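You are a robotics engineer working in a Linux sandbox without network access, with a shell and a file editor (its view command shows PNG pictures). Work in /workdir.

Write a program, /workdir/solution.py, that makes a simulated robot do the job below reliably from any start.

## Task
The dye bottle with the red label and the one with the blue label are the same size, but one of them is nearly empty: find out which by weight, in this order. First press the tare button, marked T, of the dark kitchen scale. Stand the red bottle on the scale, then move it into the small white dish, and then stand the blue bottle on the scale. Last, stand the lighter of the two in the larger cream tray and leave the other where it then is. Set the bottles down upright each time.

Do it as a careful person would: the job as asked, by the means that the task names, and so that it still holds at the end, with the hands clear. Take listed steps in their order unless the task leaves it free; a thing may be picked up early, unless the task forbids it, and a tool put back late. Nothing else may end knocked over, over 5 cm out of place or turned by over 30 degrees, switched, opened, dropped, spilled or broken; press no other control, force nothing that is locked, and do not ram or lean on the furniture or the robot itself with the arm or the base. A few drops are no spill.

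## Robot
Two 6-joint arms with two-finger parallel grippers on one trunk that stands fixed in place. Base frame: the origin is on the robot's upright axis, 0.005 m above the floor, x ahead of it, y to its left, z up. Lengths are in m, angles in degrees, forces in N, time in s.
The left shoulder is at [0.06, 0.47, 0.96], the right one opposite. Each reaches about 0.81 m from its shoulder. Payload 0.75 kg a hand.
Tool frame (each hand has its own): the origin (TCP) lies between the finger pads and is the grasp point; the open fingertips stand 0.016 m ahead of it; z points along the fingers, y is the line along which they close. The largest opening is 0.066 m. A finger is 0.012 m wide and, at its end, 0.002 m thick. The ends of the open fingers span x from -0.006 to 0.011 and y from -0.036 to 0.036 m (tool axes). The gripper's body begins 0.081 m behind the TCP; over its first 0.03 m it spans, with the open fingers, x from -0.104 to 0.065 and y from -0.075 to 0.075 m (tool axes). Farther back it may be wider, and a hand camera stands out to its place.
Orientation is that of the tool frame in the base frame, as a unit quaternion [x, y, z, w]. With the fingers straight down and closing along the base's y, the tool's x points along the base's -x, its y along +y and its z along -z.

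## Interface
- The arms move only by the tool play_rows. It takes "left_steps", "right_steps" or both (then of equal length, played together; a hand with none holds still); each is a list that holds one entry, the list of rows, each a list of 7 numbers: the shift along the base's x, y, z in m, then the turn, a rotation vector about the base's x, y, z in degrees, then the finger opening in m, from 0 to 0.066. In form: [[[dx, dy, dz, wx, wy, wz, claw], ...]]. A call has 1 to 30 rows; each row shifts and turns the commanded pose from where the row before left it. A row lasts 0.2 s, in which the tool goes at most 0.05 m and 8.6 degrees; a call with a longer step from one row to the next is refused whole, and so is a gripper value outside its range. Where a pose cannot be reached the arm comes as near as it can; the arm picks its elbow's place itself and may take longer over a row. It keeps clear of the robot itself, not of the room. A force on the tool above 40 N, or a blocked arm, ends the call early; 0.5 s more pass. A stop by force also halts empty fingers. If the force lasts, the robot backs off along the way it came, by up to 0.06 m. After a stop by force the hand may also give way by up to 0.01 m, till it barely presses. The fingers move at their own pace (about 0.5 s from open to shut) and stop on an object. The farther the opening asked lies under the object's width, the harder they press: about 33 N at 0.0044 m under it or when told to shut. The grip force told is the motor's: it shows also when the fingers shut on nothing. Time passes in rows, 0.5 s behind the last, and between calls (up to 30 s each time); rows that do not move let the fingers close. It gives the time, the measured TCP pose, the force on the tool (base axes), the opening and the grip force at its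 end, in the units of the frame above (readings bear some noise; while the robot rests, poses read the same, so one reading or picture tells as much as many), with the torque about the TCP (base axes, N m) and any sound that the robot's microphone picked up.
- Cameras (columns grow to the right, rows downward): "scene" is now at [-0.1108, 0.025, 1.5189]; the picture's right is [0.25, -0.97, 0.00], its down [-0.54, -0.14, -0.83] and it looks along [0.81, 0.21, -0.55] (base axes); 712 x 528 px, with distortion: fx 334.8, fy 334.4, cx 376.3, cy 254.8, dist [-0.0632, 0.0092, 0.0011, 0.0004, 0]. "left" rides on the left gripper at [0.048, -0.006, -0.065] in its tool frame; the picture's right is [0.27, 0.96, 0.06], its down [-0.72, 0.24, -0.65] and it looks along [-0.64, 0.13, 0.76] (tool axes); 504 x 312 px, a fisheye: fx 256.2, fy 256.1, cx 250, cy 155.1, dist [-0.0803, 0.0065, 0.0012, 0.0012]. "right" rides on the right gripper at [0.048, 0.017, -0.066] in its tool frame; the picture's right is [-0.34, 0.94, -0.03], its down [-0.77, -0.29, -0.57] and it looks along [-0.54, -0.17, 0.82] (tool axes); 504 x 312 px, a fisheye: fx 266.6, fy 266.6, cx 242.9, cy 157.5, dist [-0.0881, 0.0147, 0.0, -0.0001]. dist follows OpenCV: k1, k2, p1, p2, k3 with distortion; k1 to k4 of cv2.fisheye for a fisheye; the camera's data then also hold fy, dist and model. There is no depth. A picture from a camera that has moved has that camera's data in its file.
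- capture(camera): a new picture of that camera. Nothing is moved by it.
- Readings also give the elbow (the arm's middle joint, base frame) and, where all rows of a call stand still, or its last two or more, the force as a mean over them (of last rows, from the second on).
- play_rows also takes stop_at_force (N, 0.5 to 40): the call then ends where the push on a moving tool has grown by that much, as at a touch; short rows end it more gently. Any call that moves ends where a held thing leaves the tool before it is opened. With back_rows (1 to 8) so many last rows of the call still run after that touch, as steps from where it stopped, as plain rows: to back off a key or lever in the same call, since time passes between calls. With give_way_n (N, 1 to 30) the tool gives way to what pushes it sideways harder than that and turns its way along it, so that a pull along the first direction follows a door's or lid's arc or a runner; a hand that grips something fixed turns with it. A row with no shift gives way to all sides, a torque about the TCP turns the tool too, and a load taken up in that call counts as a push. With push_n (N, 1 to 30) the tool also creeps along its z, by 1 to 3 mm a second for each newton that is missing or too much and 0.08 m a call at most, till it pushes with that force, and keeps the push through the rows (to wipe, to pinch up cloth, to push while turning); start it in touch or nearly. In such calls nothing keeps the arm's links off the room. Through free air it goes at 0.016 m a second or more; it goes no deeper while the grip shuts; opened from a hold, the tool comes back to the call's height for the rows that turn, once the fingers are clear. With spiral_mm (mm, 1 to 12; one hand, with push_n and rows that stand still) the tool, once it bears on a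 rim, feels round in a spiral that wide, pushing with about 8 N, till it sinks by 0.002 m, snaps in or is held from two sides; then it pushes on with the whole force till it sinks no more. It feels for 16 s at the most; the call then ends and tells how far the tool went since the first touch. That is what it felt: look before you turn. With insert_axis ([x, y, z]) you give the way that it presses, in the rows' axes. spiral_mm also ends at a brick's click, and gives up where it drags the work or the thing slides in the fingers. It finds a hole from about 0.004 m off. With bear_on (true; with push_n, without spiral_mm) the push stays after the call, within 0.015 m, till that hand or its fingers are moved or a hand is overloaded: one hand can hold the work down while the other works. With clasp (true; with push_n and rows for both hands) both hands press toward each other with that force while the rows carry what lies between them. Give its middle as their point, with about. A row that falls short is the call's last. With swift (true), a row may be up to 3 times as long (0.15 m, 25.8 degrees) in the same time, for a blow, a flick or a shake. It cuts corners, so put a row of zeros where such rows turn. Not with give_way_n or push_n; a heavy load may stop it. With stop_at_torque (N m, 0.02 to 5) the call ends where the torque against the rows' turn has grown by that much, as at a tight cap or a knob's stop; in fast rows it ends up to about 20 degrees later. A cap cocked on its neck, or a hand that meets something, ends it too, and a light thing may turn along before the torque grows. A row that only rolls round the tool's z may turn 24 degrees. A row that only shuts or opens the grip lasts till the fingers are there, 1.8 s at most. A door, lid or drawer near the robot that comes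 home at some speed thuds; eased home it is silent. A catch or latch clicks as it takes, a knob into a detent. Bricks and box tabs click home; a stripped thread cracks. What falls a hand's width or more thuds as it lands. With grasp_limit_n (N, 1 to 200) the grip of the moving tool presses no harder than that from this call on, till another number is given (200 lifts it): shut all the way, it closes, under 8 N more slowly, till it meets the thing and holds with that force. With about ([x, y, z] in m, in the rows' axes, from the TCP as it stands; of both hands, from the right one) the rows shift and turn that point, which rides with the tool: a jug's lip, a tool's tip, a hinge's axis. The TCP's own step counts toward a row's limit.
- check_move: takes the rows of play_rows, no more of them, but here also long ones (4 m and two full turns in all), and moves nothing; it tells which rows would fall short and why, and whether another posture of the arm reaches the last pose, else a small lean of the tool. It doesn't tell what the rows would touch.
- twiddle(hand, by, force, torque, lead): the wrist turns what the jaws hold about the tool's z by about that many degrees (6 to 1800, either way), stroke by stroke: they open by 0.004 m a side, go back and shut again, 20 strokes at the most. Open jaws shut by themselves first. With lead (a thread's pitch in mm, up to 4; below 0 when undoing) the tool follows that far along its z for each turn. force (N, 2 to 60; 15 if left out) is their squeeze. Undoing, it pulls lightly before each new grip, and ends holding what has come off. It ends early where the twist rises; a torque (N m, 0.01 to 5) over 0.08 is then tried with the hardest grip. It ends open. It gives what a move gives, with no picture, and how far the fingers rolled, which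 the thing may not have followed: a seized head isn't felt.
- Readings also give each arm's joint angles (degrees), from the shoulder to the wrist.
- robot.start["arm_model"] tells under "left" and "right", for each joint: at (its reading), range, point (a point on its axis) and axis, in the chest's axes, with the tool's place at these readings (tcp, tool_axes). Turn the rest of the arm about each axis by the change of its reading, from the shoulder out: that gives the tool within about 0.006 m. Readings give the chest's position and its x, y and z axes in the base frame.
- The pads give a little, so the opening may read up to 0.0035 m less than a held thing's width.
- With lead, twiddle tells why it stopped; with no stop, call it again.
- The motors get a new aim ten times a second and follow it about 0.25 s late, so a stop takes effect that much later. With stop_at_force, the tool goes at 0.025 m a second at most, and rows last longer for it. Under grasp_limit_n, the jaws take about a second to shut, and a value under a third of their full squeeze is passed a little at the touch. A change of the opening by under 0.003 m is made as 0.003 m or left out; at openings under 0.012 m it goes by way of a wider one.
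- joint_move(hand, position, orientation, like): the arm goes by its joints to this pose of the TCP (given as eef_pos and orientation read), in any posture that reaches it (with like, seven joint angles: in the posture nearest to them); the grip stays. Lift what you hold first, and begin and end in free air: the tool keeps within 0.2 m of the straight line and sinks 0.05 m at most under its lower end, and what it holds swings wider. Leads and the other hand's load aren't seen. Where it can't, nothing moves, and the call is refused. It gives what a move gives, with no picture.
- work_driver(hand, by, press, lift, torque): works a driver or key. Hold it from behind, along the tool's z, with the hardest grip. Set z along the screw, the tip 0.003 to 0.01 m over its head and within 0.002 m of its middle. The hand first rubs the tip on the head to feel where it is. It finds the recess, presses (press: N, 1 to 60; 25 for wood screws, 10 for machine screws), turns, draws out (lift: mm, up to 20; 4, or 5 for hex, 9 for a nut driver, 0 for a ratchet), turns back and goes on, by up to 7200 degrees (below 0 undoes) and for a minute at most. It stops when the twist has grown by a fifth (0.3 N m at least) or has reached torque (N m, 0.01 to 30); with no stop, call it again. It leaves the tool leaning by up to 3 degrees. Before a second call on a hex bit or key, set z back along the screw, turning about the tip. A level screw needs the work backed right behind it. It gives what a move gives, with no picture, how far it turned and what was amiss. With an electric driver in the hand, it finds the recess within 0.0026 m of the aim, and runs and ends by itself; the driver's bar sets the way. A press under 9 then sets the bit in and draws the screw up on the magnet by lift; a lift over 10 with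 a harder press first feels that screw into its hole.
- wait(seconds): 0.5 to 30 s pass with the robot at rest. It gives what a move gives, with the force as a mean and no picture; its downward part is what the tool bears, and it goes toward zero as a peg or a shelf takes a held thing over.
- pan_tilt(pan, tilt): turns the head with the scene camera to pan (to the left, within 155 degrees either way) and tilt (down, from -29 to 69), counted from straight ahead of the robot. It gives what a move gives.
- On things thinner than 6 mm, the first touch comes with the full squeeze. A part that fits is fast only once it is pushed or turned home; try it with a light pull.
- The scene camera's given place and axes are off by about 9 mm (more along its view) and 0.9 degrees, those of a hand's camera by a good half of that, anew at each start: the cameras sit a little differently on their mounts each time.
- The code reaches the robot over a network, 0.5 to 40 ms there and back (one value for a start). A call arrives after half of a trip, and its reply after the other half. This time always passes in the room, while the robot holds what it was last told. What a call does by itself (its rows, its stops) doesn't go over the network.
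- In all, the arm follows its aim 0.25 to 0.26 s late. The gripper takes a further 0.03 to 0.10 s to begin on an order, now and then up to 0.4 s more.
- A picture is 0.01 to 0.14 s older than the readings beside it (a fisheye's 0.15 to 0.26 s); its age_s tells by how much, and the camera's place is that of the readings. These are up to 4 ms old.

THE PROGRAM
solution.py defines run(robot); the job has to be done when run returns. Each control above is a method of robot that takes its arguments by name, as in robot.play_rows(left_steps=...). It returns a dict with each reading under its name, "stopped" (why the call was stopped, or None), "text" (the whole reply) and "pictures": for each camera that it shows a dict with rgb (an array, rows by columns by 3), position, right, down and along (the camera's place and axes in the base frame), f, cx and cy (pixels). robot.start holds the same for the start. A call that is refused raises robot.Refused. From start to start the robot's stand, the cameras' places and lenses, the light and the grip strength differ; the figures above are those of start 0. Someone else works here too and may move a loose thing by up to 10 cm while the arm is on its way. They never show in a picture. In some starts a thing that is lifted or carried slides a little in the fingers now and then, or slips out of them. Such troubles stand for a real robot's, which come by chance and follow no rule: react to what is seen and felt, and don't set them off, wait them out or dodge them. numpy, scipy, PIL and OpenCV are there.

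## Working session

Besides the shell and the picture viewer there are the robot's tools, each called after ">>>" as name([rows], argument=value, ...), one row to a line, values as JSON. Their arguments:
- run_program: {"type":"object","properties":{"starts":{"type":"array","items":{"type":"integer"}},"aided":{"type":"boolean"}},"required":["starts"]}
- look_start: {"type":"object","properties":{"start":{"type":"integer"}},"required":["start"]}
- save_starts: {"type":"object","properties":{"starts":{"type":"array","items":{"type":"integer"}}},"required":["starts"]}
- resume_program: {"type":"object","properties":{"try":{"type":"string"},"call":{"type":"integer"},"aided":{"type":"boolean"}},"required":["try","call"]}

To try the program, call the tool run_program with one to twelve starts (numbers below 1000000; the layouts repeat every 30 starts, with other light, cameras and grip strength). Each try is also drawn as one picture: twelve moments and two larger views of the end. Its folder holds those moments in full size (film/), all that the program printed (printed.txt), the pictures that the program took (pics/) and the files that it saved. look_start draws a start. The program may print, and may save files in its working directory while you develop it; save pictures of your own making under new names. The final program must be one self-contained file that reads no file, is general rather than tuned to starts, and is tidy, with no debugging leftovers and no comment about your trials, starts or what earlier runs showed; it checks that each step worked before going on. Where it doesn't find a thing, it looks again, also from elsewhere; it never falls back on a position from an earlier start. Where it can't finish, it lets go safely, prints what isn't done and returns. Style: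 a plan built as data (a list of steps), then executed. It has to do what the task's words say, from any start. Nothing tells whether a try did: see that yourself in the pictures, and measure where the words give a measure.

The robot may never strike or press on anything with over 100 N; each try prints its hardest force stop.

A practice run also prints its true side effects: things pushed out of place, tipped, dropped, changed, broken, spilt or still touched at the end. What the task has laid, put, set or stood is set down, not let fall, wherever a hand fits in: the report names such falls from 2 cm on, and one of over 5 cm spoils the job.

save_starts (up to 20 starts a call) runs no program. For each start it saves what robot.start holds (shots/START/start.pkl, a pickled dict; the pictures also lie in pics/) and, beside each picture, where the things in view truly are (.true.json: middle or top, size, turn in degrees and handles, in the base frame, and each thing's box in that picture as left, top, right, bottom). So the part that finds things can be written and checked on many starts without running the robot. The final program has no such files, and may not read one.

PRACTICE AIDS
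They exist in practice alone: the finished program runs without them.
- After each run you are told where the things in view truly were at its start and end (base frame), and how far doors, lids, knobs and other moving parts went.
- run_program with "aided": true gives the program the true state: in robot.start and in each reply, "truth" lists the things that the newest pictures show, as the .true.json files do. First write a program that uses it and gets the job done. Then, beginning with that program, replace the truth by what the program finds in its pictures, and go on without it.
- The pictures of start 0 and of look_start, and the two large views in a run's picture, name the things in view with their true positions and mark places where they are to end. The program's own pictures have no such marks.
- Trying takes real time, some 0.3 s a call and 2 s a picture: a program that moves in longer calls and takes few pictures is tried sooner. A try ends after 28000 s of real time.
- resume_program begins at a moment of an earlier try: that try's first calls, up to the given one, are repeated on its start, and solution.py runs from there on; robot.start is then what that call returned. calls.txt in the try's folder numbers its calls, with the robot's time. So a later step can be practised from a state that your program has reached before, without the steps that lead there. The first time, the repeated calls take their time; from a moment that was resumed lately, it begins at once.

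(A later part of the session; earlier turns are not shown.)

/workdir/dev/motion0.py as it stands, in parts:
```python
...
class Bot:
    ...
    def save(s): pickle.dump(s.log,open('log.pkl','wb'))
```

```bash
cd /workdir && cat src/f_plan.py
```

```text
# ---------------------------------------------------------------------------------------- planning

Way = namedtuple("Way", "cost arm path")
NO_WAY = Way(np.inf, None, [])
SWINGS = (15, 30, 0, 45, -15, -30, -45)
CARRY_HEIGHT, HOVER_HEIGHT = 0.041, 0.031
RELAY_COST = 30

# Shapes of a carrying path: its cost, how far it bows sideways and how far above the carrying height it runs.
ARCS = ((0, 0, 0.01), (2, 0.05, 0.01), (2, -0.05, 0.01), (3, 0, 0), (4, 0.1, 0.01), (4, -0.1, 0.01),
        (5, 0.05, 0), (5, -0.05, 0), (9, 0, 0.12), (12, 0, -0.01))


def box_distance(excess):
    return norm(np.maximum(excess, 0), axis=-1) + np.minimum(excess.max(-1), 0)


def dense(path):
    """A path with further postures at least every five degrees."""
    legs = [np.linspace(a, b, 2 + int(abs(b - a).max() / (5 * DEGREE)))[1:] for a, b in zip(path, path[1:])]
    return [path[0], *itertools.chain(*legs)]


def way_back(rot):
    """The direction in which open fingers leave a cap."""
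    return unit(0.8 * UP - rot[:, 2])


def gripping(axis, side, roll, slant):
    """Tool axes for coming at a bottle from one side, rolled round its axis and slanted toward its foot."""
    across = turn(axis * roll * DEGREE) @ unit(np.cross(axis, side))
    along = turn(-across * slant * DEGREE) @ np.cross(axis, across)
    return np.transpose([np.cross(across, along), across, along])


class Planner:
    """Chooses arms, postures and paths that are in reach and keep clear of the things."""

    def __init__(self, world):
        self.world = world

    def opening(self, bottle):
        """The fingers open less for a bottle that lies, so that one of them fits between its cap and the table."""
        return NARROW if self.world.lies(bottle) else OPEN

    def gap(self, arm, q, bottle=None, grip=None, opening=OPEN):
        """The arm's least distance from anything. The fingers may touch the bottle, or carry it in this grip."""
        world = self.world
        middles, radii = arm.balls(q)
        tool, fingers = world.tool(arm, q), len(FINGER_BALLS)
        gripper = fingers + len(BODY_BALLS)
        closing = np.sign(FINGER_BALLS) * [0, (OPEN - opening) / 2, 0, 0]
        middles[:gripper] = carry(tool, np.concatenate([FINGER_BALLS - closing, BODY_BALLS])[:, :3])
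        if grip:
            cap, axis = grip
            middles = np.r_[middles, carry(tool, np.linspace(cap - axis * 0.02, cap + axis * (FOOT + BODY_RADIUS), 5))]
            radii = np.r_[radii, np.full(5, BODY_RADIUS)]
        low = middles[:, 2] - world.belief.table
        gaps = []
        for name in world.found:
            origin, axes = world.frame(name)
            local = (middles - origin) @ axes
            if name in FLATS:
                low = np.minimum(low, box_distance(abs(local) - [*HALF_SIZE[name], FLAT_HEIGHT]))
            elif name != bottle or not grip:
                radial, height = norm(local[:, :2], axis=1), local[:, 2]
                distance = np.min([box_distance(np.c_[radial - radius, height - top, FOOT - height])
                                   for radius, top in ((CAP_RADIUS, CAP_HALF), (BODY_RADIUS, SHOULDER / 1.5))], 0)
                gaps.append((distance - radii)[fingers * (name == bottle):].min())
        # The fingers' place is known best, so they may come nearer to the table than the rest.
        low -= radii
        return min([5 * (low[:fingers].min() + 0.005), low[fingers:].min(), *gaps])

    def cost(self, arm, path, bottle=None, grip=None, opening=OPEN):
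        """Grows as the path nears things or the end of the reach; infinite where it can't be gone."""
        if not all(map(arm.allows, path)):
            return np.inf
        gap = min(self.gap(arm, q, bottle, grip, opening) for q in dense(path))
        bend = min(q[2] for q in path) / DEGREE
        return np.inf if gap < 0.006 else max(0.028 - gap, 0)**2 * 2e4 + max(32 - bend, 0) / 8

    def route(self, arm, goal):
        """A path for the empty hand: the direct one if that is clear, else one high over the things."""
        high, over = arm.raised(arm.q), arm.raised(goal)
        enough = min(0.04, self.gap(arm, arm.q) - 0.002, self.gap(arm, goal) - 0.002)
        return max(([goal], [over, goal], [high, over, goal]),
                   key=lambda path: min(enough, *(self.gap(arm, q) for q in dense([arm.q, *path]))))

    def change_cost(self, arm):
        return 1.0 * (norm(arm.q - arm.parked()) < 0.2) + 0.5 * (arm.name not in self.world.calibrated)

    def press(self):
        """Postures over the tare button: for a first look, for a second, and with the fingertips on it."""
        world, ways = self.world, []
        button = carry(world.frame("scale"), BUTTON)
        for arm, pitch, swing in itertools.product(world.arms, (70, 80, 60, 50, 90), SWINGS):
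            rot = arm.facing(button, pitch, swing)
            path = [world.joints(arm, button - rot[:, 2] * FINGERTIP + way_back(rot) * distance, axes)
                    for distance, axes in ((0.095, arm.facing(button, pitch - 18, swing)), (0.03, rot), (0, rot))]
            cost = abs(pitch - 72) / 10 + abs(swing - SWING) / 15 + self.change_cost(arm) + norm(button - arm.shoulder)
            ways.append(Way(cost + self.cost(arm, path), arm, path))
        return min(ways, key=lambda way: way.cost)

    def grasps(self, name, height=-0.002, slants=range(10, 66, 5)):
        """Ways onto a bottle, clear or not: postures for a first look, for a second, and for the grip.
        The hand comes slantwise onto the cap unless told otherwise, and from above if the bottle lies."""
        world = self.world
        middle, axis, upright = world.point_on(name, height), world.axis(name), not world.lies(name)
        stages = (0.085, 0.045, 0.005) if height < SHOULDER else (0.075, 0.032, 0)
        for arm, slant, swing in itertools.product(world.arms, slants, SWINGS):
            side = unit((arm.shoulder - middle) * LEVEL) if upright else UP
            rot = gripping(axis, side, arm.inward * swing * (1 if upright else 1.15), slant)
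            point = middle - rot[:, 2] * 0.01 * abs(rot[2, 1])
            path = [world.joints(arm, point + way_back(rot) * distance, rot) for distance in stages]
            cost = abs(abs(slant) - 35) / 10 + abs(swing - SWING * upright) / 15 + self.change_cost(arm)
            yield Way(cost + min(norm(turn_vector(world.tool(arm)[1] @ rot.T)) * 8, 0.8), arm, path)

    def holding(self, arm, grip, foot, swing, lean=0.0):
        """The tool's pose that holds a bottle over this point, upright to within lean."""
        cap, axis = grip
        rot = arm.facing(foot, np.arcsin(-axis[2]) / DEGREE, swing)
        tilt = tilt_to(rot @ axis)
        rot = turn(rot[:, 1] * lean) @ turn(-tilt) @ rot
        return foot - rot @ (cap + axis * FOOT), rot

    def lift(self, arm, q, name, grip):
        """From the grip up to carrying height; a bottle that lay is turned upright in the air."""
        world = self.world
        pos, rot = world.tool(arm, q)
        if (rot @ grip[1])[2] > 0.8:
            rise = CARRY_HEIGHT - FOOT + world.belief.table - carry((pos, rot), grip[0])[2]
            return Way(0, arm, [world.joints(arm, pos + UP * max(rise, 0.02), rot)])
        ways = []
        for (rise, height), swing in itertools.product(((0.06, 0.08), (0.11, 0.1), (0.17, 0.17)), SWINGS):
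            foot = pos * LEVEL + UP * (world.belief.table + height)
            path = [world.joints(arm, pos + UP * rise / 2, rot), world.joints(arm, pos + UP * rise, rot),
                    world.joints(arm, *self.holding(arm, grip, foot, swing))]
            ways.append(Way(self.cost(arm, path, name, grip) + 20 * rise + abs(swing - SWING) / 15, arm, path))
        return min(ways, key=lambda way: way.cost)

    def over_table(self, point, margin=0.0):
        """Whether a point lies between things that stand on the table, and so surely over it."""
        places = np.array([self.world.place(name) for name in self.world.found] + self.world.trodden)[:, :2]
        hull = cv2.convexHull(np.float32(places * 1000))
        return cv2.pointPolygonTest(hull, (1000 * point[0], 1000 * point[1]), True) > -1000 * margin

    def spots_on(self, target, best=None):
        """Points of a flat thing to stand a bottle on, each with its cost. The best is given in its axes."""
        step, count = {"scale": (0.015, 2), "tray": (0.01, 2), "dish": (0.009, 1)}[target]
        middle = PAN if target == "scale" else UP * FLOOR[target]
        room = np.subtract(HALF_SIZE[target], BODY_RADIUS + 0.011)
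        shifts = [np.array([*k, 0]) * step for k in itertools.product(range(-count, count + 1), repeat=2)]
        aside = 0 if best is None else best - middle
        return [(norm(shift - aside) * 2 / step, carry(self.world.frame(target), middle + shift))
                for shift in shifts if np.all(abs(shift[:2]) < room)]

    def free_spots(self, name):
        """Points of the bare table with room for a bottle, each with its cost."""
        world = self.world
        spots = []
        for shift in itertools.product(np.arange(-0.4, 0.4, 0.015), repeat=2):
            point = world.place("scale") + [*shift, 0]
            if self.over_table(point, 0.01) and (room := self.room_at(point)) > 0.012:
                spots.append((max(0.03 - room, 0) * 200 + 15 * norm((point - world.place(name))[:2]), point))
        return spots

    def room_at(self, point):
        """How far a bottle's side would be from the flat things if its axis ran through this point."""
        world = self.world
        return min(box_distance(abs((point - world.place(flat)) @ world.frame(flat)[1])[:2] - HALF_SIZE[flat])
                   for flat in world.found.intersection(FLATS)) - BODY_RADIUS

    def spots_around(self, point):
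        """Points to hold a bottle over so that it no longer hides what is below this one."""
        spots = point * LEVEL + ring(0.07, self.world.belief.table + FLAT_HEIGHT, 8)
        return [(5 * (not self.over_table(spot, 0.02)), spot) for spot in spots]

    def put(self, arm, q, name, grip, spots, limit=np.inf):
        """The best way to carry a held bottle to just above one of these spots."""
        world, best = self.world, NO_WAY._replace(cost=limit)
        start, start_rot = world.tool(arm, q)
        higher = grip[0] + grip[1] * (CARRY_HEIGHT - HOVER_HEIGHT), grip[1]
        options = [(cost + abs(swing - SWING) / 15 + lean, spot, swing, lean)
                   for (cost, spot), swing, lean in itertools.product(spots, SWINGS, (0, 4))]
        for cost, spot, swing, lean in sorted(options, key=lambda option: option[0]):
            if cost >= best.cost:
                break
            down, rot = self.holding(arm, grip, spot, swing, lean * DEGREE)
            hover = down + UP * (world.belief.table + HOVER_HEIGHT - spot[2])
            ends = [world.joints(arm, pos, rot) for pos in (hover, down, down + way_back(rot) * 0.075)]
            cost += self.cost(arm, ends, name)
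            landing = self.cost(arm, ends[:1], name, higher)
            span = norm((hover - start) * LEVEL)
            side, spin = unit(np.cross(UP, hover - start)), turn_vector(rot @ start_rot.T)
            end = hover + UP * (CARRY_HEIGHT - HOVER_HEIGHT)
            for extra, bulge, rise in ARCS:
                if cost + extra + landing / 2 >= best.cost:
                    break
                if bulge and not self.over_table((start + end) / 2 + side * bulge, 0.02):
                    continue
                path = []
                for k in np.linspace(0.008 / span, 1, 3 + int(span / 0.03)) if span > 0.025 else ():
                    pos = start + (end - start) * k + side * bulge * np.sin(np.pi * k)
                    pos[2] = max(pos[2], end[2] + rise * (k < 1 or rise > 0.1))
                    path.append(world.joints(arm, pos, turn(spin * k) @ start_rot))
                path.append(ends[0])
                twist = abs(np.diff([q, *path], axis=0)).max() / DEGREE
                near = max(landing, self.cost(arm, path[:-1], name, grip) if path[1:] else 0)
                total = cost + extra + max(twist - 30, 0) / 10 + near / 2
                if total < best.cost:
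                    best = Way(total, arm, path)
        return best if best.arm else NO_WAY

    def pick(self, name, spots, limit=np.inf):
        """The best grasp from which the bottle can be lifted and stood on one of these spots."""
        best = NO_WAY._replace(cost=limit)
        for cost, arm, path in sorted(self.grasps(name), key=lambda way: way.cost):
            reachable = [spot for spot in spots if arm.spare_reach(spot[1]) > 0 and cost + spot[0] + 1 < best.cost]
            cost += self.cost(arm, path, name, opening=self.opening(name)) if reachable else np.inf
            if cost < best.cost:
                grip = self.world.grip(name, self.world.tool(arm, path[-1]))
                lift = self.lift(arm, path[-1], name, grip)
                cost += lift.cost
            if cost < best.cost:
                cost += self.put(arm, lift.path[-1], name, grip, reachable, best.cost - cost).cost
            if cost < best.cost:
                best = Way(cost, arm, path)
        return best if best.arm else NO_WAY

    def berths(self, name):
        """Other poses for a bottle that lies, as its middle and its axis: those with the handiest cap first."""
        world, berths = self.world, []
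        spots = self.free_spots(name)[::3] + self.spots_on("scale")[::2]
        for (_, spot), angle in itertools.product(spots, range(-90, 91, 15)):
            axis = unit(turn(UP * angle * DEGREE) @ world.axis(name) * LEVEL)
            if world.under(spot) or min(self.room_at(spot + axis * along) for along in (-0.035, 0.03, 0.06)) > 0:
                reach = max(arm.spare_reach(spot + axis * 0.17) for arm in world.arms)
                berths.append((norm(spot - world.place(name)) - 3 * reach, spot + UP * BODY_RADIUS, axis))
        return [berth[1:] for berth in sorted(berths, key=lambda berth: berth[0])]

    def lay(self, arm, q, name, berth, rise):
        """A path that takes a lying bottle from the grip to above a berth; empty unless that frees its cap."""
        world, (middle, axis) = self.world, berth
        pos, rot = tool = world.tool(arm, q)
        spin = gripping(axis, UP, 0, 0) @ gripping(world.axis(name), UP, 0, 0).T
        end = middle + spin @ (pos - world.point_on(name, LABEL_MIDDLE))
        up = [world.joints(arm, pos + UP * height, rot) for height in np.linspace(0.015, rise, 3)]
        down = [world.joints(arm, end + UP * height, spin @ rot) for height in np.linspace(rise, HOVER_HEIGHT, 3)]
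        if all(self.cost(arm, path, name, world.grip(name, tool)) < np.inf for path in (down, [up[-1], down[0]])):
            with world.supposing(name, middle + axis * (FOOT - LABEL_MIDDLE), axis):
                onward = (self.cost(way.arm, way.path, name, opening=NARROW) < 5 for way in self.grasps(name))
                if self.cost(arm, [world.joints(arm, end, spin @ rot)], name) < np.inf and any(onward):
                    return up[:-1] + dense(up[-1:] + down)
        return []

    def turn_round(self, name):
        """A way to take a lying bottle near its foot and to carry it to above a berth."""
        berths = self.berths(name)
        ways = [way._replace(cost=way.cost + self.cost(way.arm, way.path, name))
                for way in self.grasps(name, FOOT + 0.028, range(-60, 16, 15))]
        for cost, arm, path in sorted(ways, key=lambda way: way.cost)[:6]:
            for rise, berth in itertools.product((CARRY_HEIGHT, 0.15), berths) if cost < np.inf else ():
                if onward := self.lay(arm, path[-1], name, berth, rise):
                    return Way(cost, arm, path + onward)
        return NO_WAY

    def foresee(self, name, spots, onward):
        """The least cost of standing a bottle on a spot and of what then follows, and that spot."""
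        best, tried = (np.inf, None), []
        for cost, spot in sorted(spots, key=lambda spot: spot[0]):
            if len(tried) < 25 and cost + 4 < best[0] and all(norm(spot - other) > 0.02 for other in tried):
                tried.append(spot)
                cost = self.pick(name, [(cost, spot)], best[0]).cost
                if cost < best[0]:
                    with self.world.supposing(name, spot):
                        cost += onward(best[0] - cost)
                if cost < best[0]:
                    best = cost, spot
        return best

    def journey(self, name, target, limit=np.inf):
        """The cost of taking a bottle to a target, and a spot to change grips at if it takes two."""
        def direct(limit):
            return self.pick(name, self.spots_on(target), limit).cost

        if (cost := direct(limit)) < np.inf or limit <= RELAY_COST:
            return cost, None
        world, spots = self.world, self.free_spots(name)
        for x, y in itertools.product(np.linspace(-0.05, 0.05, 5), np.linspace(-0.025, 0.075, 5)):
            spots.append((2, carry(world.frame("scale"), np.array([x, y, FLAT_HEIGHT]))))
        arms = [max(world.arms, key=lambda arm: arm.spare_reach(world.place(end))) for end in (name, target)]
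        stops = []
        for cost, spot in spots:
            spare = min(arm.spare_reach(spot) for arm in arms)
            room = min((norm((spot - world.place(other))[:2]) for other in world.bottles() - {name}), default=1)
            if spare > 0.01 and room > 2.4 * BODY_RADIUS:
                stops.append((RELAY_COST + cost + 50 * (max(0.08 - spare, 0) + max(0.1 - room, 0)), spot))
        return self.foresee(name, stops, direct)

    def leaving_room(self, name, target):
        """The point of a flat thing, in its axes, at which a bottle lets another get from the dish to the tray."""
        world = self.world
        waiting = [other for other in world.bottles() - {name} if world.under(world.place(other)) == "dish"]
        for most in (RELAY_COST, np.inf) if waiting and target == "scale" and "tray" in world.found else ():
            _, spot = self.foresee(name, self.spots_on(target),
                                   lambda limit: self.journey(waiting[0], "tray", min(limit, most))[0])
            if spot is not None:
                return (spot - world.place(target)) @ world.frame(target)[1]
        return None

    def vantages(self, point, height):
        """Ways to postures from which a hand's camera looks at a point over its fingers, the best first."""
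        world, ways = self.world, []
        for arm, pitch, swing in itertools.product(world.arms, (50, 35, 20), (15, -20)):
            rot = arm.facing(point, pitch, swing)
            back = (height + 0.075) / np.tan((pitch + 27) * DEGREE) - 0.02
            q = world.joints(arm, point + UP * height - unit(rot[:, 2] * LEVEL) * back, rot)
            ways.append(Way(self.cost(arm, [q]) + self.change_cost(arm) + (50 - pitch) / 20 + (swing < 0), arm, [q]))
        return sorted((way for way in ways if way.cost < 4), key=lambda way: way.cost)

    def backdrops(self, arm, view):
        """Postures in which the hand's camera has the bright table behind both fingers, the best first."""
        world, ways = self.world, []
        bright = cv2.blur(np.float32(view.clear & view.coloured["table"]), (21, 21))
        for shift, pitch, swing in itertools.product([0, *ring(0.1, 0, 6), *ring(0.2, 0, 10)], (5, 25), (20, -20, -45)):
            pos = world.place("scale") + shift + UP * (0.29 - 0.002 * pitch)
            q = arm.posture(pos, pitch, swing)
            eye = carry(arm.pose(q), BODY_BALLS[-1, :3])
            rays = carry(arm.pose(q), finger_edges(OPEN)[:, :3]) - eye
            ground = eye + rays * (world.belief.table - eye[2]) / rays[:, 2:]
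            dark = 1 - sample(bright, view.project(ground)).mean()
            ways.append(Way(self.cost(arm, [q]) + 10 * dark + 0.3 * norm(q - arm.q) + 2 * (not self.over_table(
                ground.mean(0), 0.15)), arm, [q]))
        return sorted((way for way in ways if way.cost < np.inf), key=lambda way: way.cost)
```

```bash
cd /workdir && ls runs/029_start261/pics | grep scene.png | tail -14 | tr '\n' ' '; python3 - <<'E'
import glob
from PIL import Image, ImageDraw
fs=sorted(glob.glob('runs/029_start261/pics/*scene.png'))[-12:]
W,H=360,270
m=Image.new('RGB',(W*4,H*3))
for i,f in enumerate(fs):
    im=Image.open(f).convert('RGB').crop((190,200,430,380)).resize((W,H),Image.LANCZOS)
    ImageDraw.Draw(im).text((3,3),f[-14:],fill='yellow')
    m.paste(im,(i%4*W,i//4*H))
m.save('dev/m.png')
E
```

```text
087_scene.png 094_scene.png 108_scene.png 120_scene.png 126_scene.png 135_scene.png 141_scene.png 153_scene.png 160_scene.png 169_scene.png 180_scene.png 186_scene.png 199_scene.png 201_scene.png 
```

View /workdir/dev/m.png

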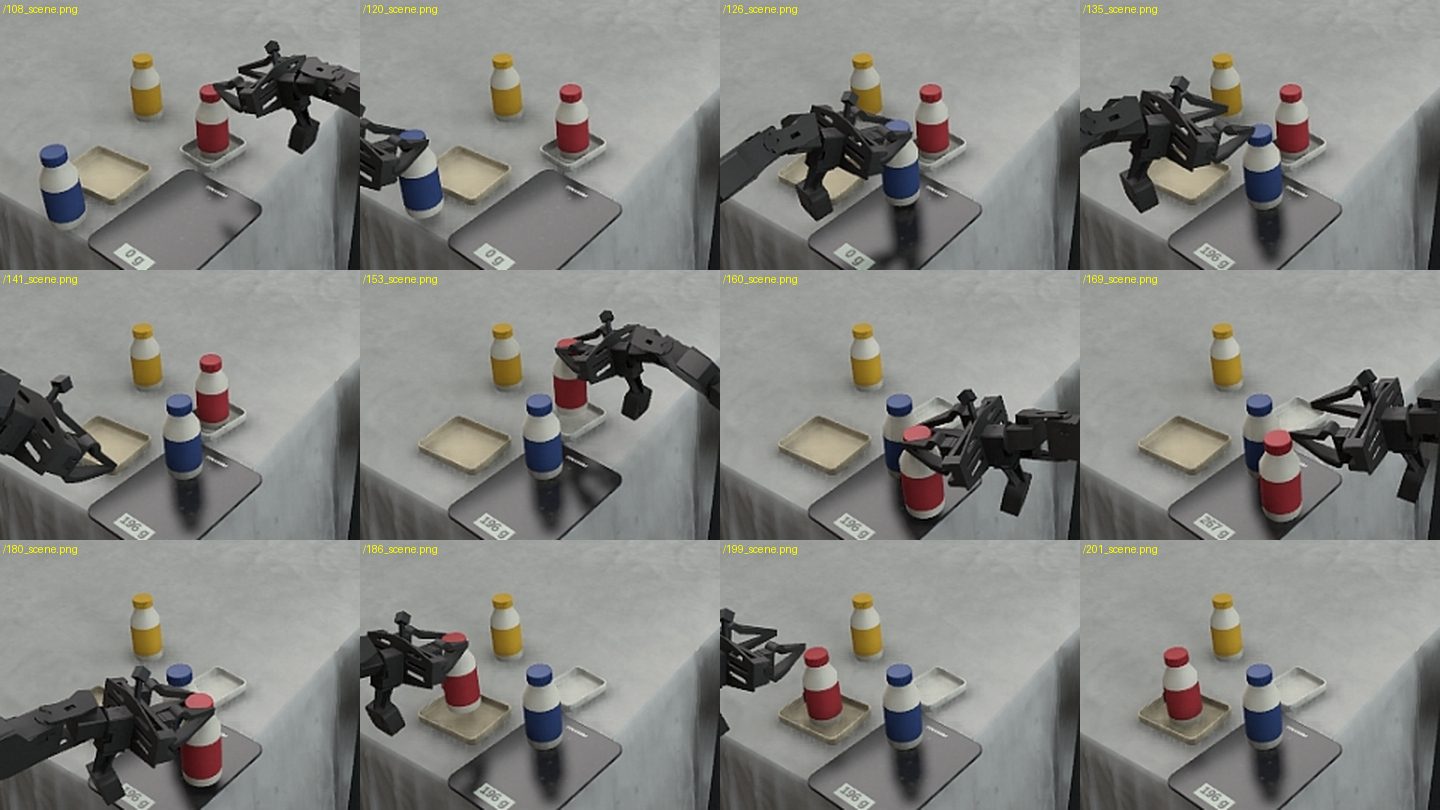

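```bash
cd /workdir && cmp solution.py dev/final_v1.py && python3 - <<'E'
import glob
from PIL import Image, ImageDraw
rs=sorted(glob.glob('runs/029_*'))
W,H=356,264
m=Image.new('RGB',(W*4,H*3))
for i,r in enumerate(rs):
    f=sorted(glob.glob(r+'/film/*.png'))[-1]
    im=Image.open(f).convert('RGB')
    w,h=im.size
    im=im.crop((int(w*.2),int(h*.3),int(w*.8),int(h*.9))).resize((W,H),Image.LANCZOS)
    ImageDraw.Draw(im).text((3,3),r[-3:],fill='yellow')
    m.paste(im,(i%4*W,i//4*H))
m.save('dev/m.png')
E
cat src/a_head.py src/b_arm.py
```

```text
"""Weigh the red and the blue dye bottle on the kitchen scale and put the lighter one in the tray.

Shape models of the things are fitted to the edges in the pictures. One filter holds the things'
places, the table's height and the errors of cameras and wrists, so each picture refines them all.
The job itself is the list PLAN at the end of this file.
"""
import contextlib
import itertools
from collections import namedtuple

import cv2
import numpy as np
from numpy.linalg import norm
from scipy.optimize import nnls
from scipy.spatial.transform import Rotation

UP = np.array([0.0, 0.0, 1.0])
LEVEL = np.array([1.0, 1.0, 0.0])
DEGREE = np.pi / 180
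OPEN, NARROW, FINGERTIP = 0.066, 0.048, 0.016

# A bottle, along its axis from the middle of its cap.
CAP_RADIUS, CAP_HALF = 0.0184, 0.0074
BODY_RADIUS, SHOULDER, LABEL_TOP, LABEL_FOOT, FOOT = 0.028, -0.036, -0.0465, -0.1047, -0.121
LABEL_MIDDLE = (LABEL_TOP + LABEL_FOOT) / 2
BOTTLES = ("red", "blue", "yellow")

# Flat things, from the middle of their footprint: half sizes, corner radii and the height that a bottle stands on.
FLAT_HEIGHT, WALL = 0.018, 0.003
HALF_SIZE = {"scale": (0.085, 0.11), "tray": (0.05, 0.065), "dish": (0.05, 0.04)}
CORNER = {"scale": 0.022, "tray": 0.012, "dish": 0.012}
FLOOR = {"scale": 0.018, "tray": 0.0035, "dish": 0.0035}
FLATS = tuple(HALF_SIZE)

# Parts of the scale; x runs along the display's text.
PAN = np.array([0.0, 0.018, FLAT_HEIGHT])
BUTTON = np.array([0.055, -0.086, 0.021])
DISPLAY = np.array([0.0, -0.086, 0.0183])
DISPLAY_HALF = (0.0304, 0.0125)


class Failed(Exception):
    """A step could not be done."""


def unit(v):
    return v / np.maximum(norm(v, axis=-1, keepdims=True), 1e-12)


def turn(rotvec):
    return cv2.Rodrigues(np.asarray(rotvec, float))[0]


def turn_vector(rot):
    return Rotation.from_matrix(rot).as_rotvec()


def heading(v):
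    return np.arctan2(v[1], v[0])


def tilt_to(axis):
    """The rotation vector that leans the upright onto this axis."""
    return unit(np.cross(UP, axis)) * np.arccos(np.clip(axis[2], -1, 1))


def ring(radius, height, count=36):
    angle = np.arange(count) * 2 * np.pi / count
    return np.stack([radius * np.cos(angle), radius * np.sin(angle), np.full(count, height)], 1)


def carry(frame, points):
    """Points of a frame (origin, axes) in base coordinates."""
    return points @ frame[1].T + frame[0]


# ---------------------------------------------------------------------------------------- the arms

SWING = 15

# The open gripper as balls in tool axes: x, y, z, radius.
FINGER_BALLS = np.array([(0, side * y, z, radius) for side in (1, -1) for y, z, radius in
                         ((0.037, 0.008, 0.008), (0.04, -0.008, 0.012), (0.046, -0.03, 0.018), (0.052, -0.058, 0.026))])
BODY_BALLS = np.array([(x, y, -0.096, 0.02) for x in (-0.018, 0.018) for y in (-0.062, -0.03, 0, 0.03, 0.062)]
                      + [(-0.082, y, z, 0.022) for y in (-0.008, 0.008) for z in (-0.1, -0.12)]
                      + [(-0.045, 0, -0.125, 0.022), (0, 0, -0.13, 0.036), (0, 0, -0.165, 0.036),
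                         (0, 0, -0.2, 0.04), (0.052, 0, -0.074, 0.026)])


class Arm:
    """Kinematics and last readings of one arm.

    A posture is six angles: waist, upper arm from the upright, elbow bend, forearm roll, wrist bend
    and wrist roll. The hand works with its camera on top, where it overlooks the table.
    """

    LOW = np.array([-150, -80, 19, -130, 14, -166]) * DEGREE
    HIGH = np.array([150, 75, 155, 130, 120, 166]) * DEGREE
    DEAD_BAND = np.array([0.28, 1.95, 0.87, 0.3, 0.3, 0.3]) * DEGREE
    SAG = np.array([0, 1.9, 0, 0, 0, 0]) * DEGREE  # for each metre that the wrist stands out

    def __init__(self, name, start):
        model = start["arm_model"][name]
        points = np.array(model["point"])
        self.name = name
        self.foot, self.shoulder = points[:2] + start["chest position"]
        self.inward = -np.sign(self.shoulder[1])
        self.upper, self.fore = norm(points[3] - points[1]), norm(points[5] - points[3])
        self.hand = norm(model["tcp"] - points[5])
        self.claw = OPEN
        self.read(start)
        self.resync()

    def read(self, reply):
        self.pos = np.array(reply[self.name + "_eef_pos"])
        self.rot = Rotation.from_quat(reply[self.name + "_orientation"]).as_matrix()
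        self.width = reply[self.name + "_width"]
        self.force = np.array(reply[self.name + "_wrist_force"])
        self.q = self.joints(self.pos, self.rot)

    def resync(self):
        """Take the measured posture as the commanded one, as the robot does after a stop."""
        self.aim = self.q.copy()
        self.slack = self.DEAD_BAND * [0.5, 0.15, 0.85, 0.5, 0.5, 0.5]

    def feels_only_friction(self):
        """In a nearly stretched arm the joints' friction reads as a large force along the arm."""
        out = unit(self.chain(self.q)[1] - self.shoulder)
        return self.q[2] < 60 * DEGREE and norm(np.cross(self.force, out)) < 20

    def joints(self, pos, rot):
        wrist = pos - self.hand * rot[:, 2] - self.shoulder
        bend = np.arccos(np.clip((wrist @ wrist - self.upper**2 - self.fore**2) / (2 * self.upper * self.fore), -1, 1))
        lean = (np.arctan2(norm(wrist[:2]), wrist[2])
                - np.arctan2(self.fore * np.sin(bend), self.upper + self.fore * np.cos(bend)))
        m = (turn(UP * heading(wrist)) @ turn([0, lean + bend, 0])).T @ rot
        return np.array([heading(wrist), lean, bend, heading(m[:, 2]), np.arccos(np.clip(m[2, 2], -1, 1)),
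                         np.arctan2(m[2, 1], -m[2, 0])])

    def chain(self, q):
        """Elbow, wrist and tool frame of a posture."""
        waist = turn(UP * q[0])
        fore = waist @ turn([0, q[1] + q[2], 0])
        rot = fore @ turn(UP * q[3]) @ turn([0, q[4], 0]) @ turn(UP * q[5])
        elbow = self.shoulder + waist @ [np.sin(q[1]), 0, np.cos(q[1])] * self.upper
        wrist = elbow + fore[:, 2] * self.fore
        return elbow, wrist, (wrist + rot[:, 2] * self.hand, rot)

    def pose(self, q):
        return self.chain(q)[2]

    def miss(self, q, point):
        """How far a point of the tool is from where it would be at this posture."""
        return carry((self.pos, self.rot), point) - carry(self.pose(q), point)

    def allows(self, q):
        return bool(np.all((q >= self.LOW) & (q <= self.HIGH)))

    def spare_reach(self, point):
        return self.upper + self.fore + self.hand - 0.015 - norm((point - self.shoulder)[:2])

    def facing(self, pos, pitch, swing):
        """Tool axes with level fingers, pitched down and swung inward from the way out of the shoulder."""
        yaw = heading(pos - self.shoulder) + self.inward * swing * DEGREE
        return turn(UP * yaw) @ turn([0, (90 + pitch) * DEGREE, 0]) @ turn(UP * np.pi)

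    def posture(self, pos, pitch, swing=SWING):
        return self.joints(pos, self.facing(pos, pitch, swing))

    def sunk(self, pos, rot):
        """A posture at the height of this slightly lower pose, and as near it as can be without any lifting joint."""
        q = self.joints(pos, rot)
        elbow, wrist, _ = self.chain(self.q)
        way = np.maximum(q - self.q, 1e-6)[1:3]
        drop = way @ [norm((wrist - joint)[:2]) for joint in (self.shoulder, elbow)]
        q[1:3] = self.q[1:3] + way * max(wrist[2] - self.chain(q)[1][2], 0) / drop
        return self.joints(self.chain(q)[1] + rot[:, 2] * self.hand, rot)

    def raised(self, q):
        """A posture high above the things, on the same bearing."""
        out = (self.pose(q)[0] - self.shoulder) * LEVEL
        return self.posture(self.shoulder + unit(out) * np.clip(norm(out), 0.3, 0.58) + UP * 0.21, 40)

    def parked(self):
        return self.posture(self.shoulder + [0.24, -self.inward * 0.15, 0.27], 55)

    def balls(self, q):
        """Middles and radii of balls that hold the arm, the fingers first."""
        elbow, wrist, tool = self.chain(q)
        gripper = np.concatenate([FINGER_BALLS, BODY_BALLS])
        links = np.concatenate([np.linspace(wrist, elbow, 9), np.linspace(elbow, self.shoulder, 9)[1:-3]])
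        return (np.concatenate([carry(tool, gripper[:, :3]), links]),
                np.r_[gripper[:, 3], np.full(len(links), 0.045)])

    def rows(self, path, step):
        """Rows from the measured posture through these; each joint's dead band is crossed as it reverses."""
        rows, here = [], self.q
        for goal in path:
            way = goal - here
            taken = np.where(way > 0.0012, self.slack, 0) - np.where(way < -0.0012, self.DEAD_BAND - self.slack, 0)
            self.slack = self.slack - taken
            count = int(np.ceil(max(norm(self.pose(goal)[0] - self.pose(here)[0]) / step,
                                    abs(way).max() / (4 * step), 1)))
            before, after = (norm((self.chain(q)[1] - self.shoulder)[:2]) for q in (here, goal))
            aims = [self.aim + taken + (way - self.SAG * (after - before)) * k / count for k in range(1, count + 1)]
            while aims:
                (pos, rot), (next_pos, next_rot) = self.pose(self.aim), self.pose(aims[0])
                shift, spin = next_pos - pos, turn_vector(next_rot @ rot.T) / DEGREE
                if norm(shift) > 0.045 or norm(spin) > 8.4:
                    aims.insert(0, (self.aim + aims[0]) / 2)
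                else:
                    rows.append([*shift.tolist(), *spin.tolist(), self.claw])
                    self.aim = aims.pop(0)
            here = goal
        return rows
```

View /workdir/dev/m.png

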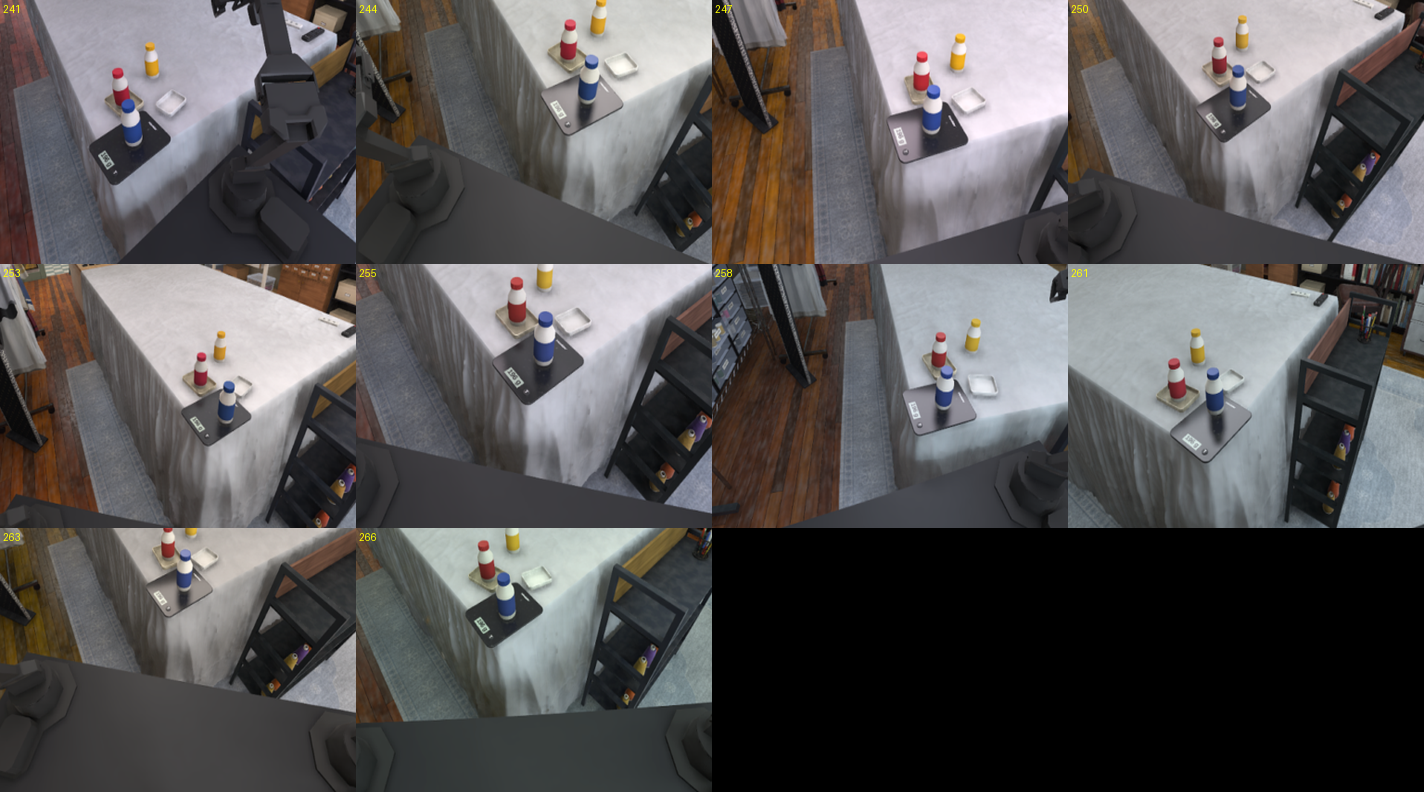

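```bash
cd /workdir && grep -n "UNSEEN\|TROUBLE\|STEP" runs/028_start217/out.txt | cut -c1-170 | tail -22
```

```text
1:STEP find the things
20:STEP have both bottles upright and the scale empty
21:STEP press the tare button
47:STEP stand the red bottle on the scale and read its weight
90:STEP move the red bottle into the dish
104:  put red ('dish',) UNSEEN 0.2 miss 185 [-0.2  0.5 -2.5] [ 47.1   0.4 -32.6]
132:STEP stand the blue bottle on the scale and read its weight
173:STEP stand the lighter bottle in the tray
192:TROUBLE tipped on purpose
245:  put red ('tray',) UNSEEN 15.7 miss 21 [ 3.1  0.5 -1.5] [ 55.2  -0.9 -15.4]
255:TROUBLE there is no clear way to set the red bottle down
371:TROUBLE can't find the tray
444:TROUBLE can't find the tray
543:  put red ('tray',) UNSEEN 5.1 miss 12 [ 1.7 -0.1 -1.4] [ 51.7  -0.  -24.7]
548:  put red ('tray',) UNSEEN 20.6 miss 58 [ 1.7  0.  -1.6] [ 51.6  -0.2 -24.8]
555:  put red ('tray',) UNSEEN 7.5 miss 23 [ 2.1  0.  -1.4] [ 51.7  -0.  -24.7]
560:  put red ('tray',) UNSEEN 4.5 miss 2 [ 2.  -0.2 -1.3] [ 51.6  -0.1 -24.8]
597:STEP clear the hands and check the outcome
```

```bash
cd /workdir && sed -n 218,275p runs/028_start217/out.txt | cut -c1-210
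```

```text
  way red right 9.0 [ 20.4  46.4  56.1 -23.1  96.3 134. ] pitch 60.0
   go right 54 [ -0.9 -20.4 141.1] [14.4  1.4  6.2] 0.0661   
   go right 54 [-0.1  2.5  1.5] [-22.9 -10.9  -6.2] 0.0661   
 look 236s right  R[-3,4,4]t105/105 [-3, 2, -2, 1, 1, -5]
  way red right 7.8 [ 21.1  47.6  54.2 -24.4  97.5 134.6] pitch 59.0
   go right 4 [-0.5 -0.1 -4.6] [24.  10.3  1.1] 0.0661   
 look 239s right  R[-3,4,4]t105/105 [-3, 2, -2, 0, 1, -5]
   go right 1  [-1.  -0.9 -6.5] 0.0481   
   go right 2 [0.5 3.1 4.5] [20.7  9.8  2.8] 0.0478   
   go right 1 [0.1 2.2 2.8] [15.2  9.5 14.9] 0.0476   
   go right 1 [0.  1.8 3.1] [-18.4  -3.3   5.1] 0.0476   
   go right 1 [-0.6  0.   0.9] [13.1 11.7 19.1] 0.0473   
   go right 4  [ 6.4  6.6 14. ] 0.0354   
 look 246s shut  R[-2,6,4]t105/105 
   go right 43 [  3.6  93.3 -44.8] [16.8  2.7  3. ] 0.0354   
   go right 43 [  2.  -10.5  -6.5] [14.6 -0.2  1.9] 0.0351   
 look 256s right  no-tray R[-7,3,1]t1/2 Y[-4,5,3] [-1, 4, 0, 1, 1, -6]
    new place scene ('dish', 0.73, 56, 0, None)
 look 256s scene  S[-6,3,2] T[-6,5,2] D[-4,3,2] R[-6,3,3]t2/2 B[-6,3,2] Y[-5,5,2] 
  put red ('tray',) seen 52.8 miss 179 [ 3.3  0.6 -1.2] [ 55.2  -0.8 -15.3]
   go right 75 [-12.7  -8.5 -12.7] [-1.6 -0.8  4.4] 0.0351   
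   go right 75 [ -7.    0.4 -18.7] [-11.6  -3.2  -7.9] 0.0351   
   go right 75 [ -3.9   4.7 -15.3] [-8.5 -4.6 -5.4] 0.0351   
   go right 14 [0.3 6.  3.1] [-11.3  -8.   -6.1] 0.0351   
   go right 13 [-0.9  2.3 -0.7] [0.7 2.2 2.9] 0.0351   
 look 281s right  no-tray R[-7,8,4]t1/1 Y[-4,7,2] [-1, 1, 1, -1, 0, -5]
 look 281s scene  S[-6,4,2] no-tray no-dish B Y[-4,7,2] 
  put red ('tray',) UNSEEN 15.7 miss 21 [ 3.1  0.5 -1.5] [ 55.2  -0.9 -15.4]
   go right 71 [ -55.5  -21.7 -116.9] [14.4  3.4  9.5] 0.0348   
   go right 71 [-38.2  26.8 -61.3] [16.3  3.5 -4.3] 0.0345   
   go right 71 [ -1.9  -1.4 -11.1] [12.7  2.9 -3.6] 0.0345   
   go right 2 [ 0.9 -1.1 -2.1] [ 7.9  1.6 -5.4] 0.0345   
 look 301s right  no-tray [-1, 3, 0, 0, 0, -5]
    new place scene ('red', 50, 50, 2, 37)
    new place scene ('blue', 109, 109, 2, 84)
    new place scene ('tray', 0.56, 56, 0, 133)
 look 301s scene  S[-6,4,2] T[-7,6,2] D[-4,5,2] R[-7,5,3]t31/32 B[-6,4,2] 
TROUBLE there is no clear way to set the red bottle down
 look 301s right  R[-7,3,-1]t31/32 [-1, 4, 1, 0, 0, -5]
 look 301s scene  S[-6,4,1] T[-8,6,1] D[-4,5,1] R[-6,4,1]t31/32 B[-6,3,1] 
 look 301s right  R[-6,4,0]t31/31 [0, 5, 2, 0, 0, -5]
 look 301s scene  S[-6,4,1] T[-8,6,1] D[-4,5,1] R[-6,4,1]t31/31 B[-6,3,1] 
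 look 301s right  R[-6,4,0]t31/31 [0, 5, 2, 0, 0, -5]
 look 301s scene  S[-6,3,1] T[-8,6,1] D[-4,5,1] R[-6,4,1]t31/31 B[-6,3,1] 
   go right 1 [0.4 0.5 6.9] [2.1 0.7 3.9] 0.0345   
   lower 52.5 6.9 [0,0]
   go right 1 [-0.5 -1.  -1.9] [-3.2 -0.2  1.9] 0.0345   
   lower 48.1 -1.9 [-1,-1]
   go right 1 [0.3 0.4 0.9] [-0.2 -1.2  2.6] 0.0345   
   lower 44.6 0.9 [0,0]
   go right 1 [0.1 0.3 1. ] [1.3 1.  5.1] 0.0345   
   lower 41.7 1.0 [0,0]
   go right 1 [-0.4 -0.5 -0.6] [2.  1.3 5. ] 0.0345   
   lower 37.2 -0.6 [0,-1]
   go right 1 [ 0.5 -0.4  0.1] [1.4 1.6 4.8] 0.0345   
   lower 32.9 0.1 [0,0]
   go right 1 [ 0.3 -0.5 -0.9] [ 0.5 -0.3  5.3] 0.0345   
   lower 28.1 -0.9 [0,-1]
```

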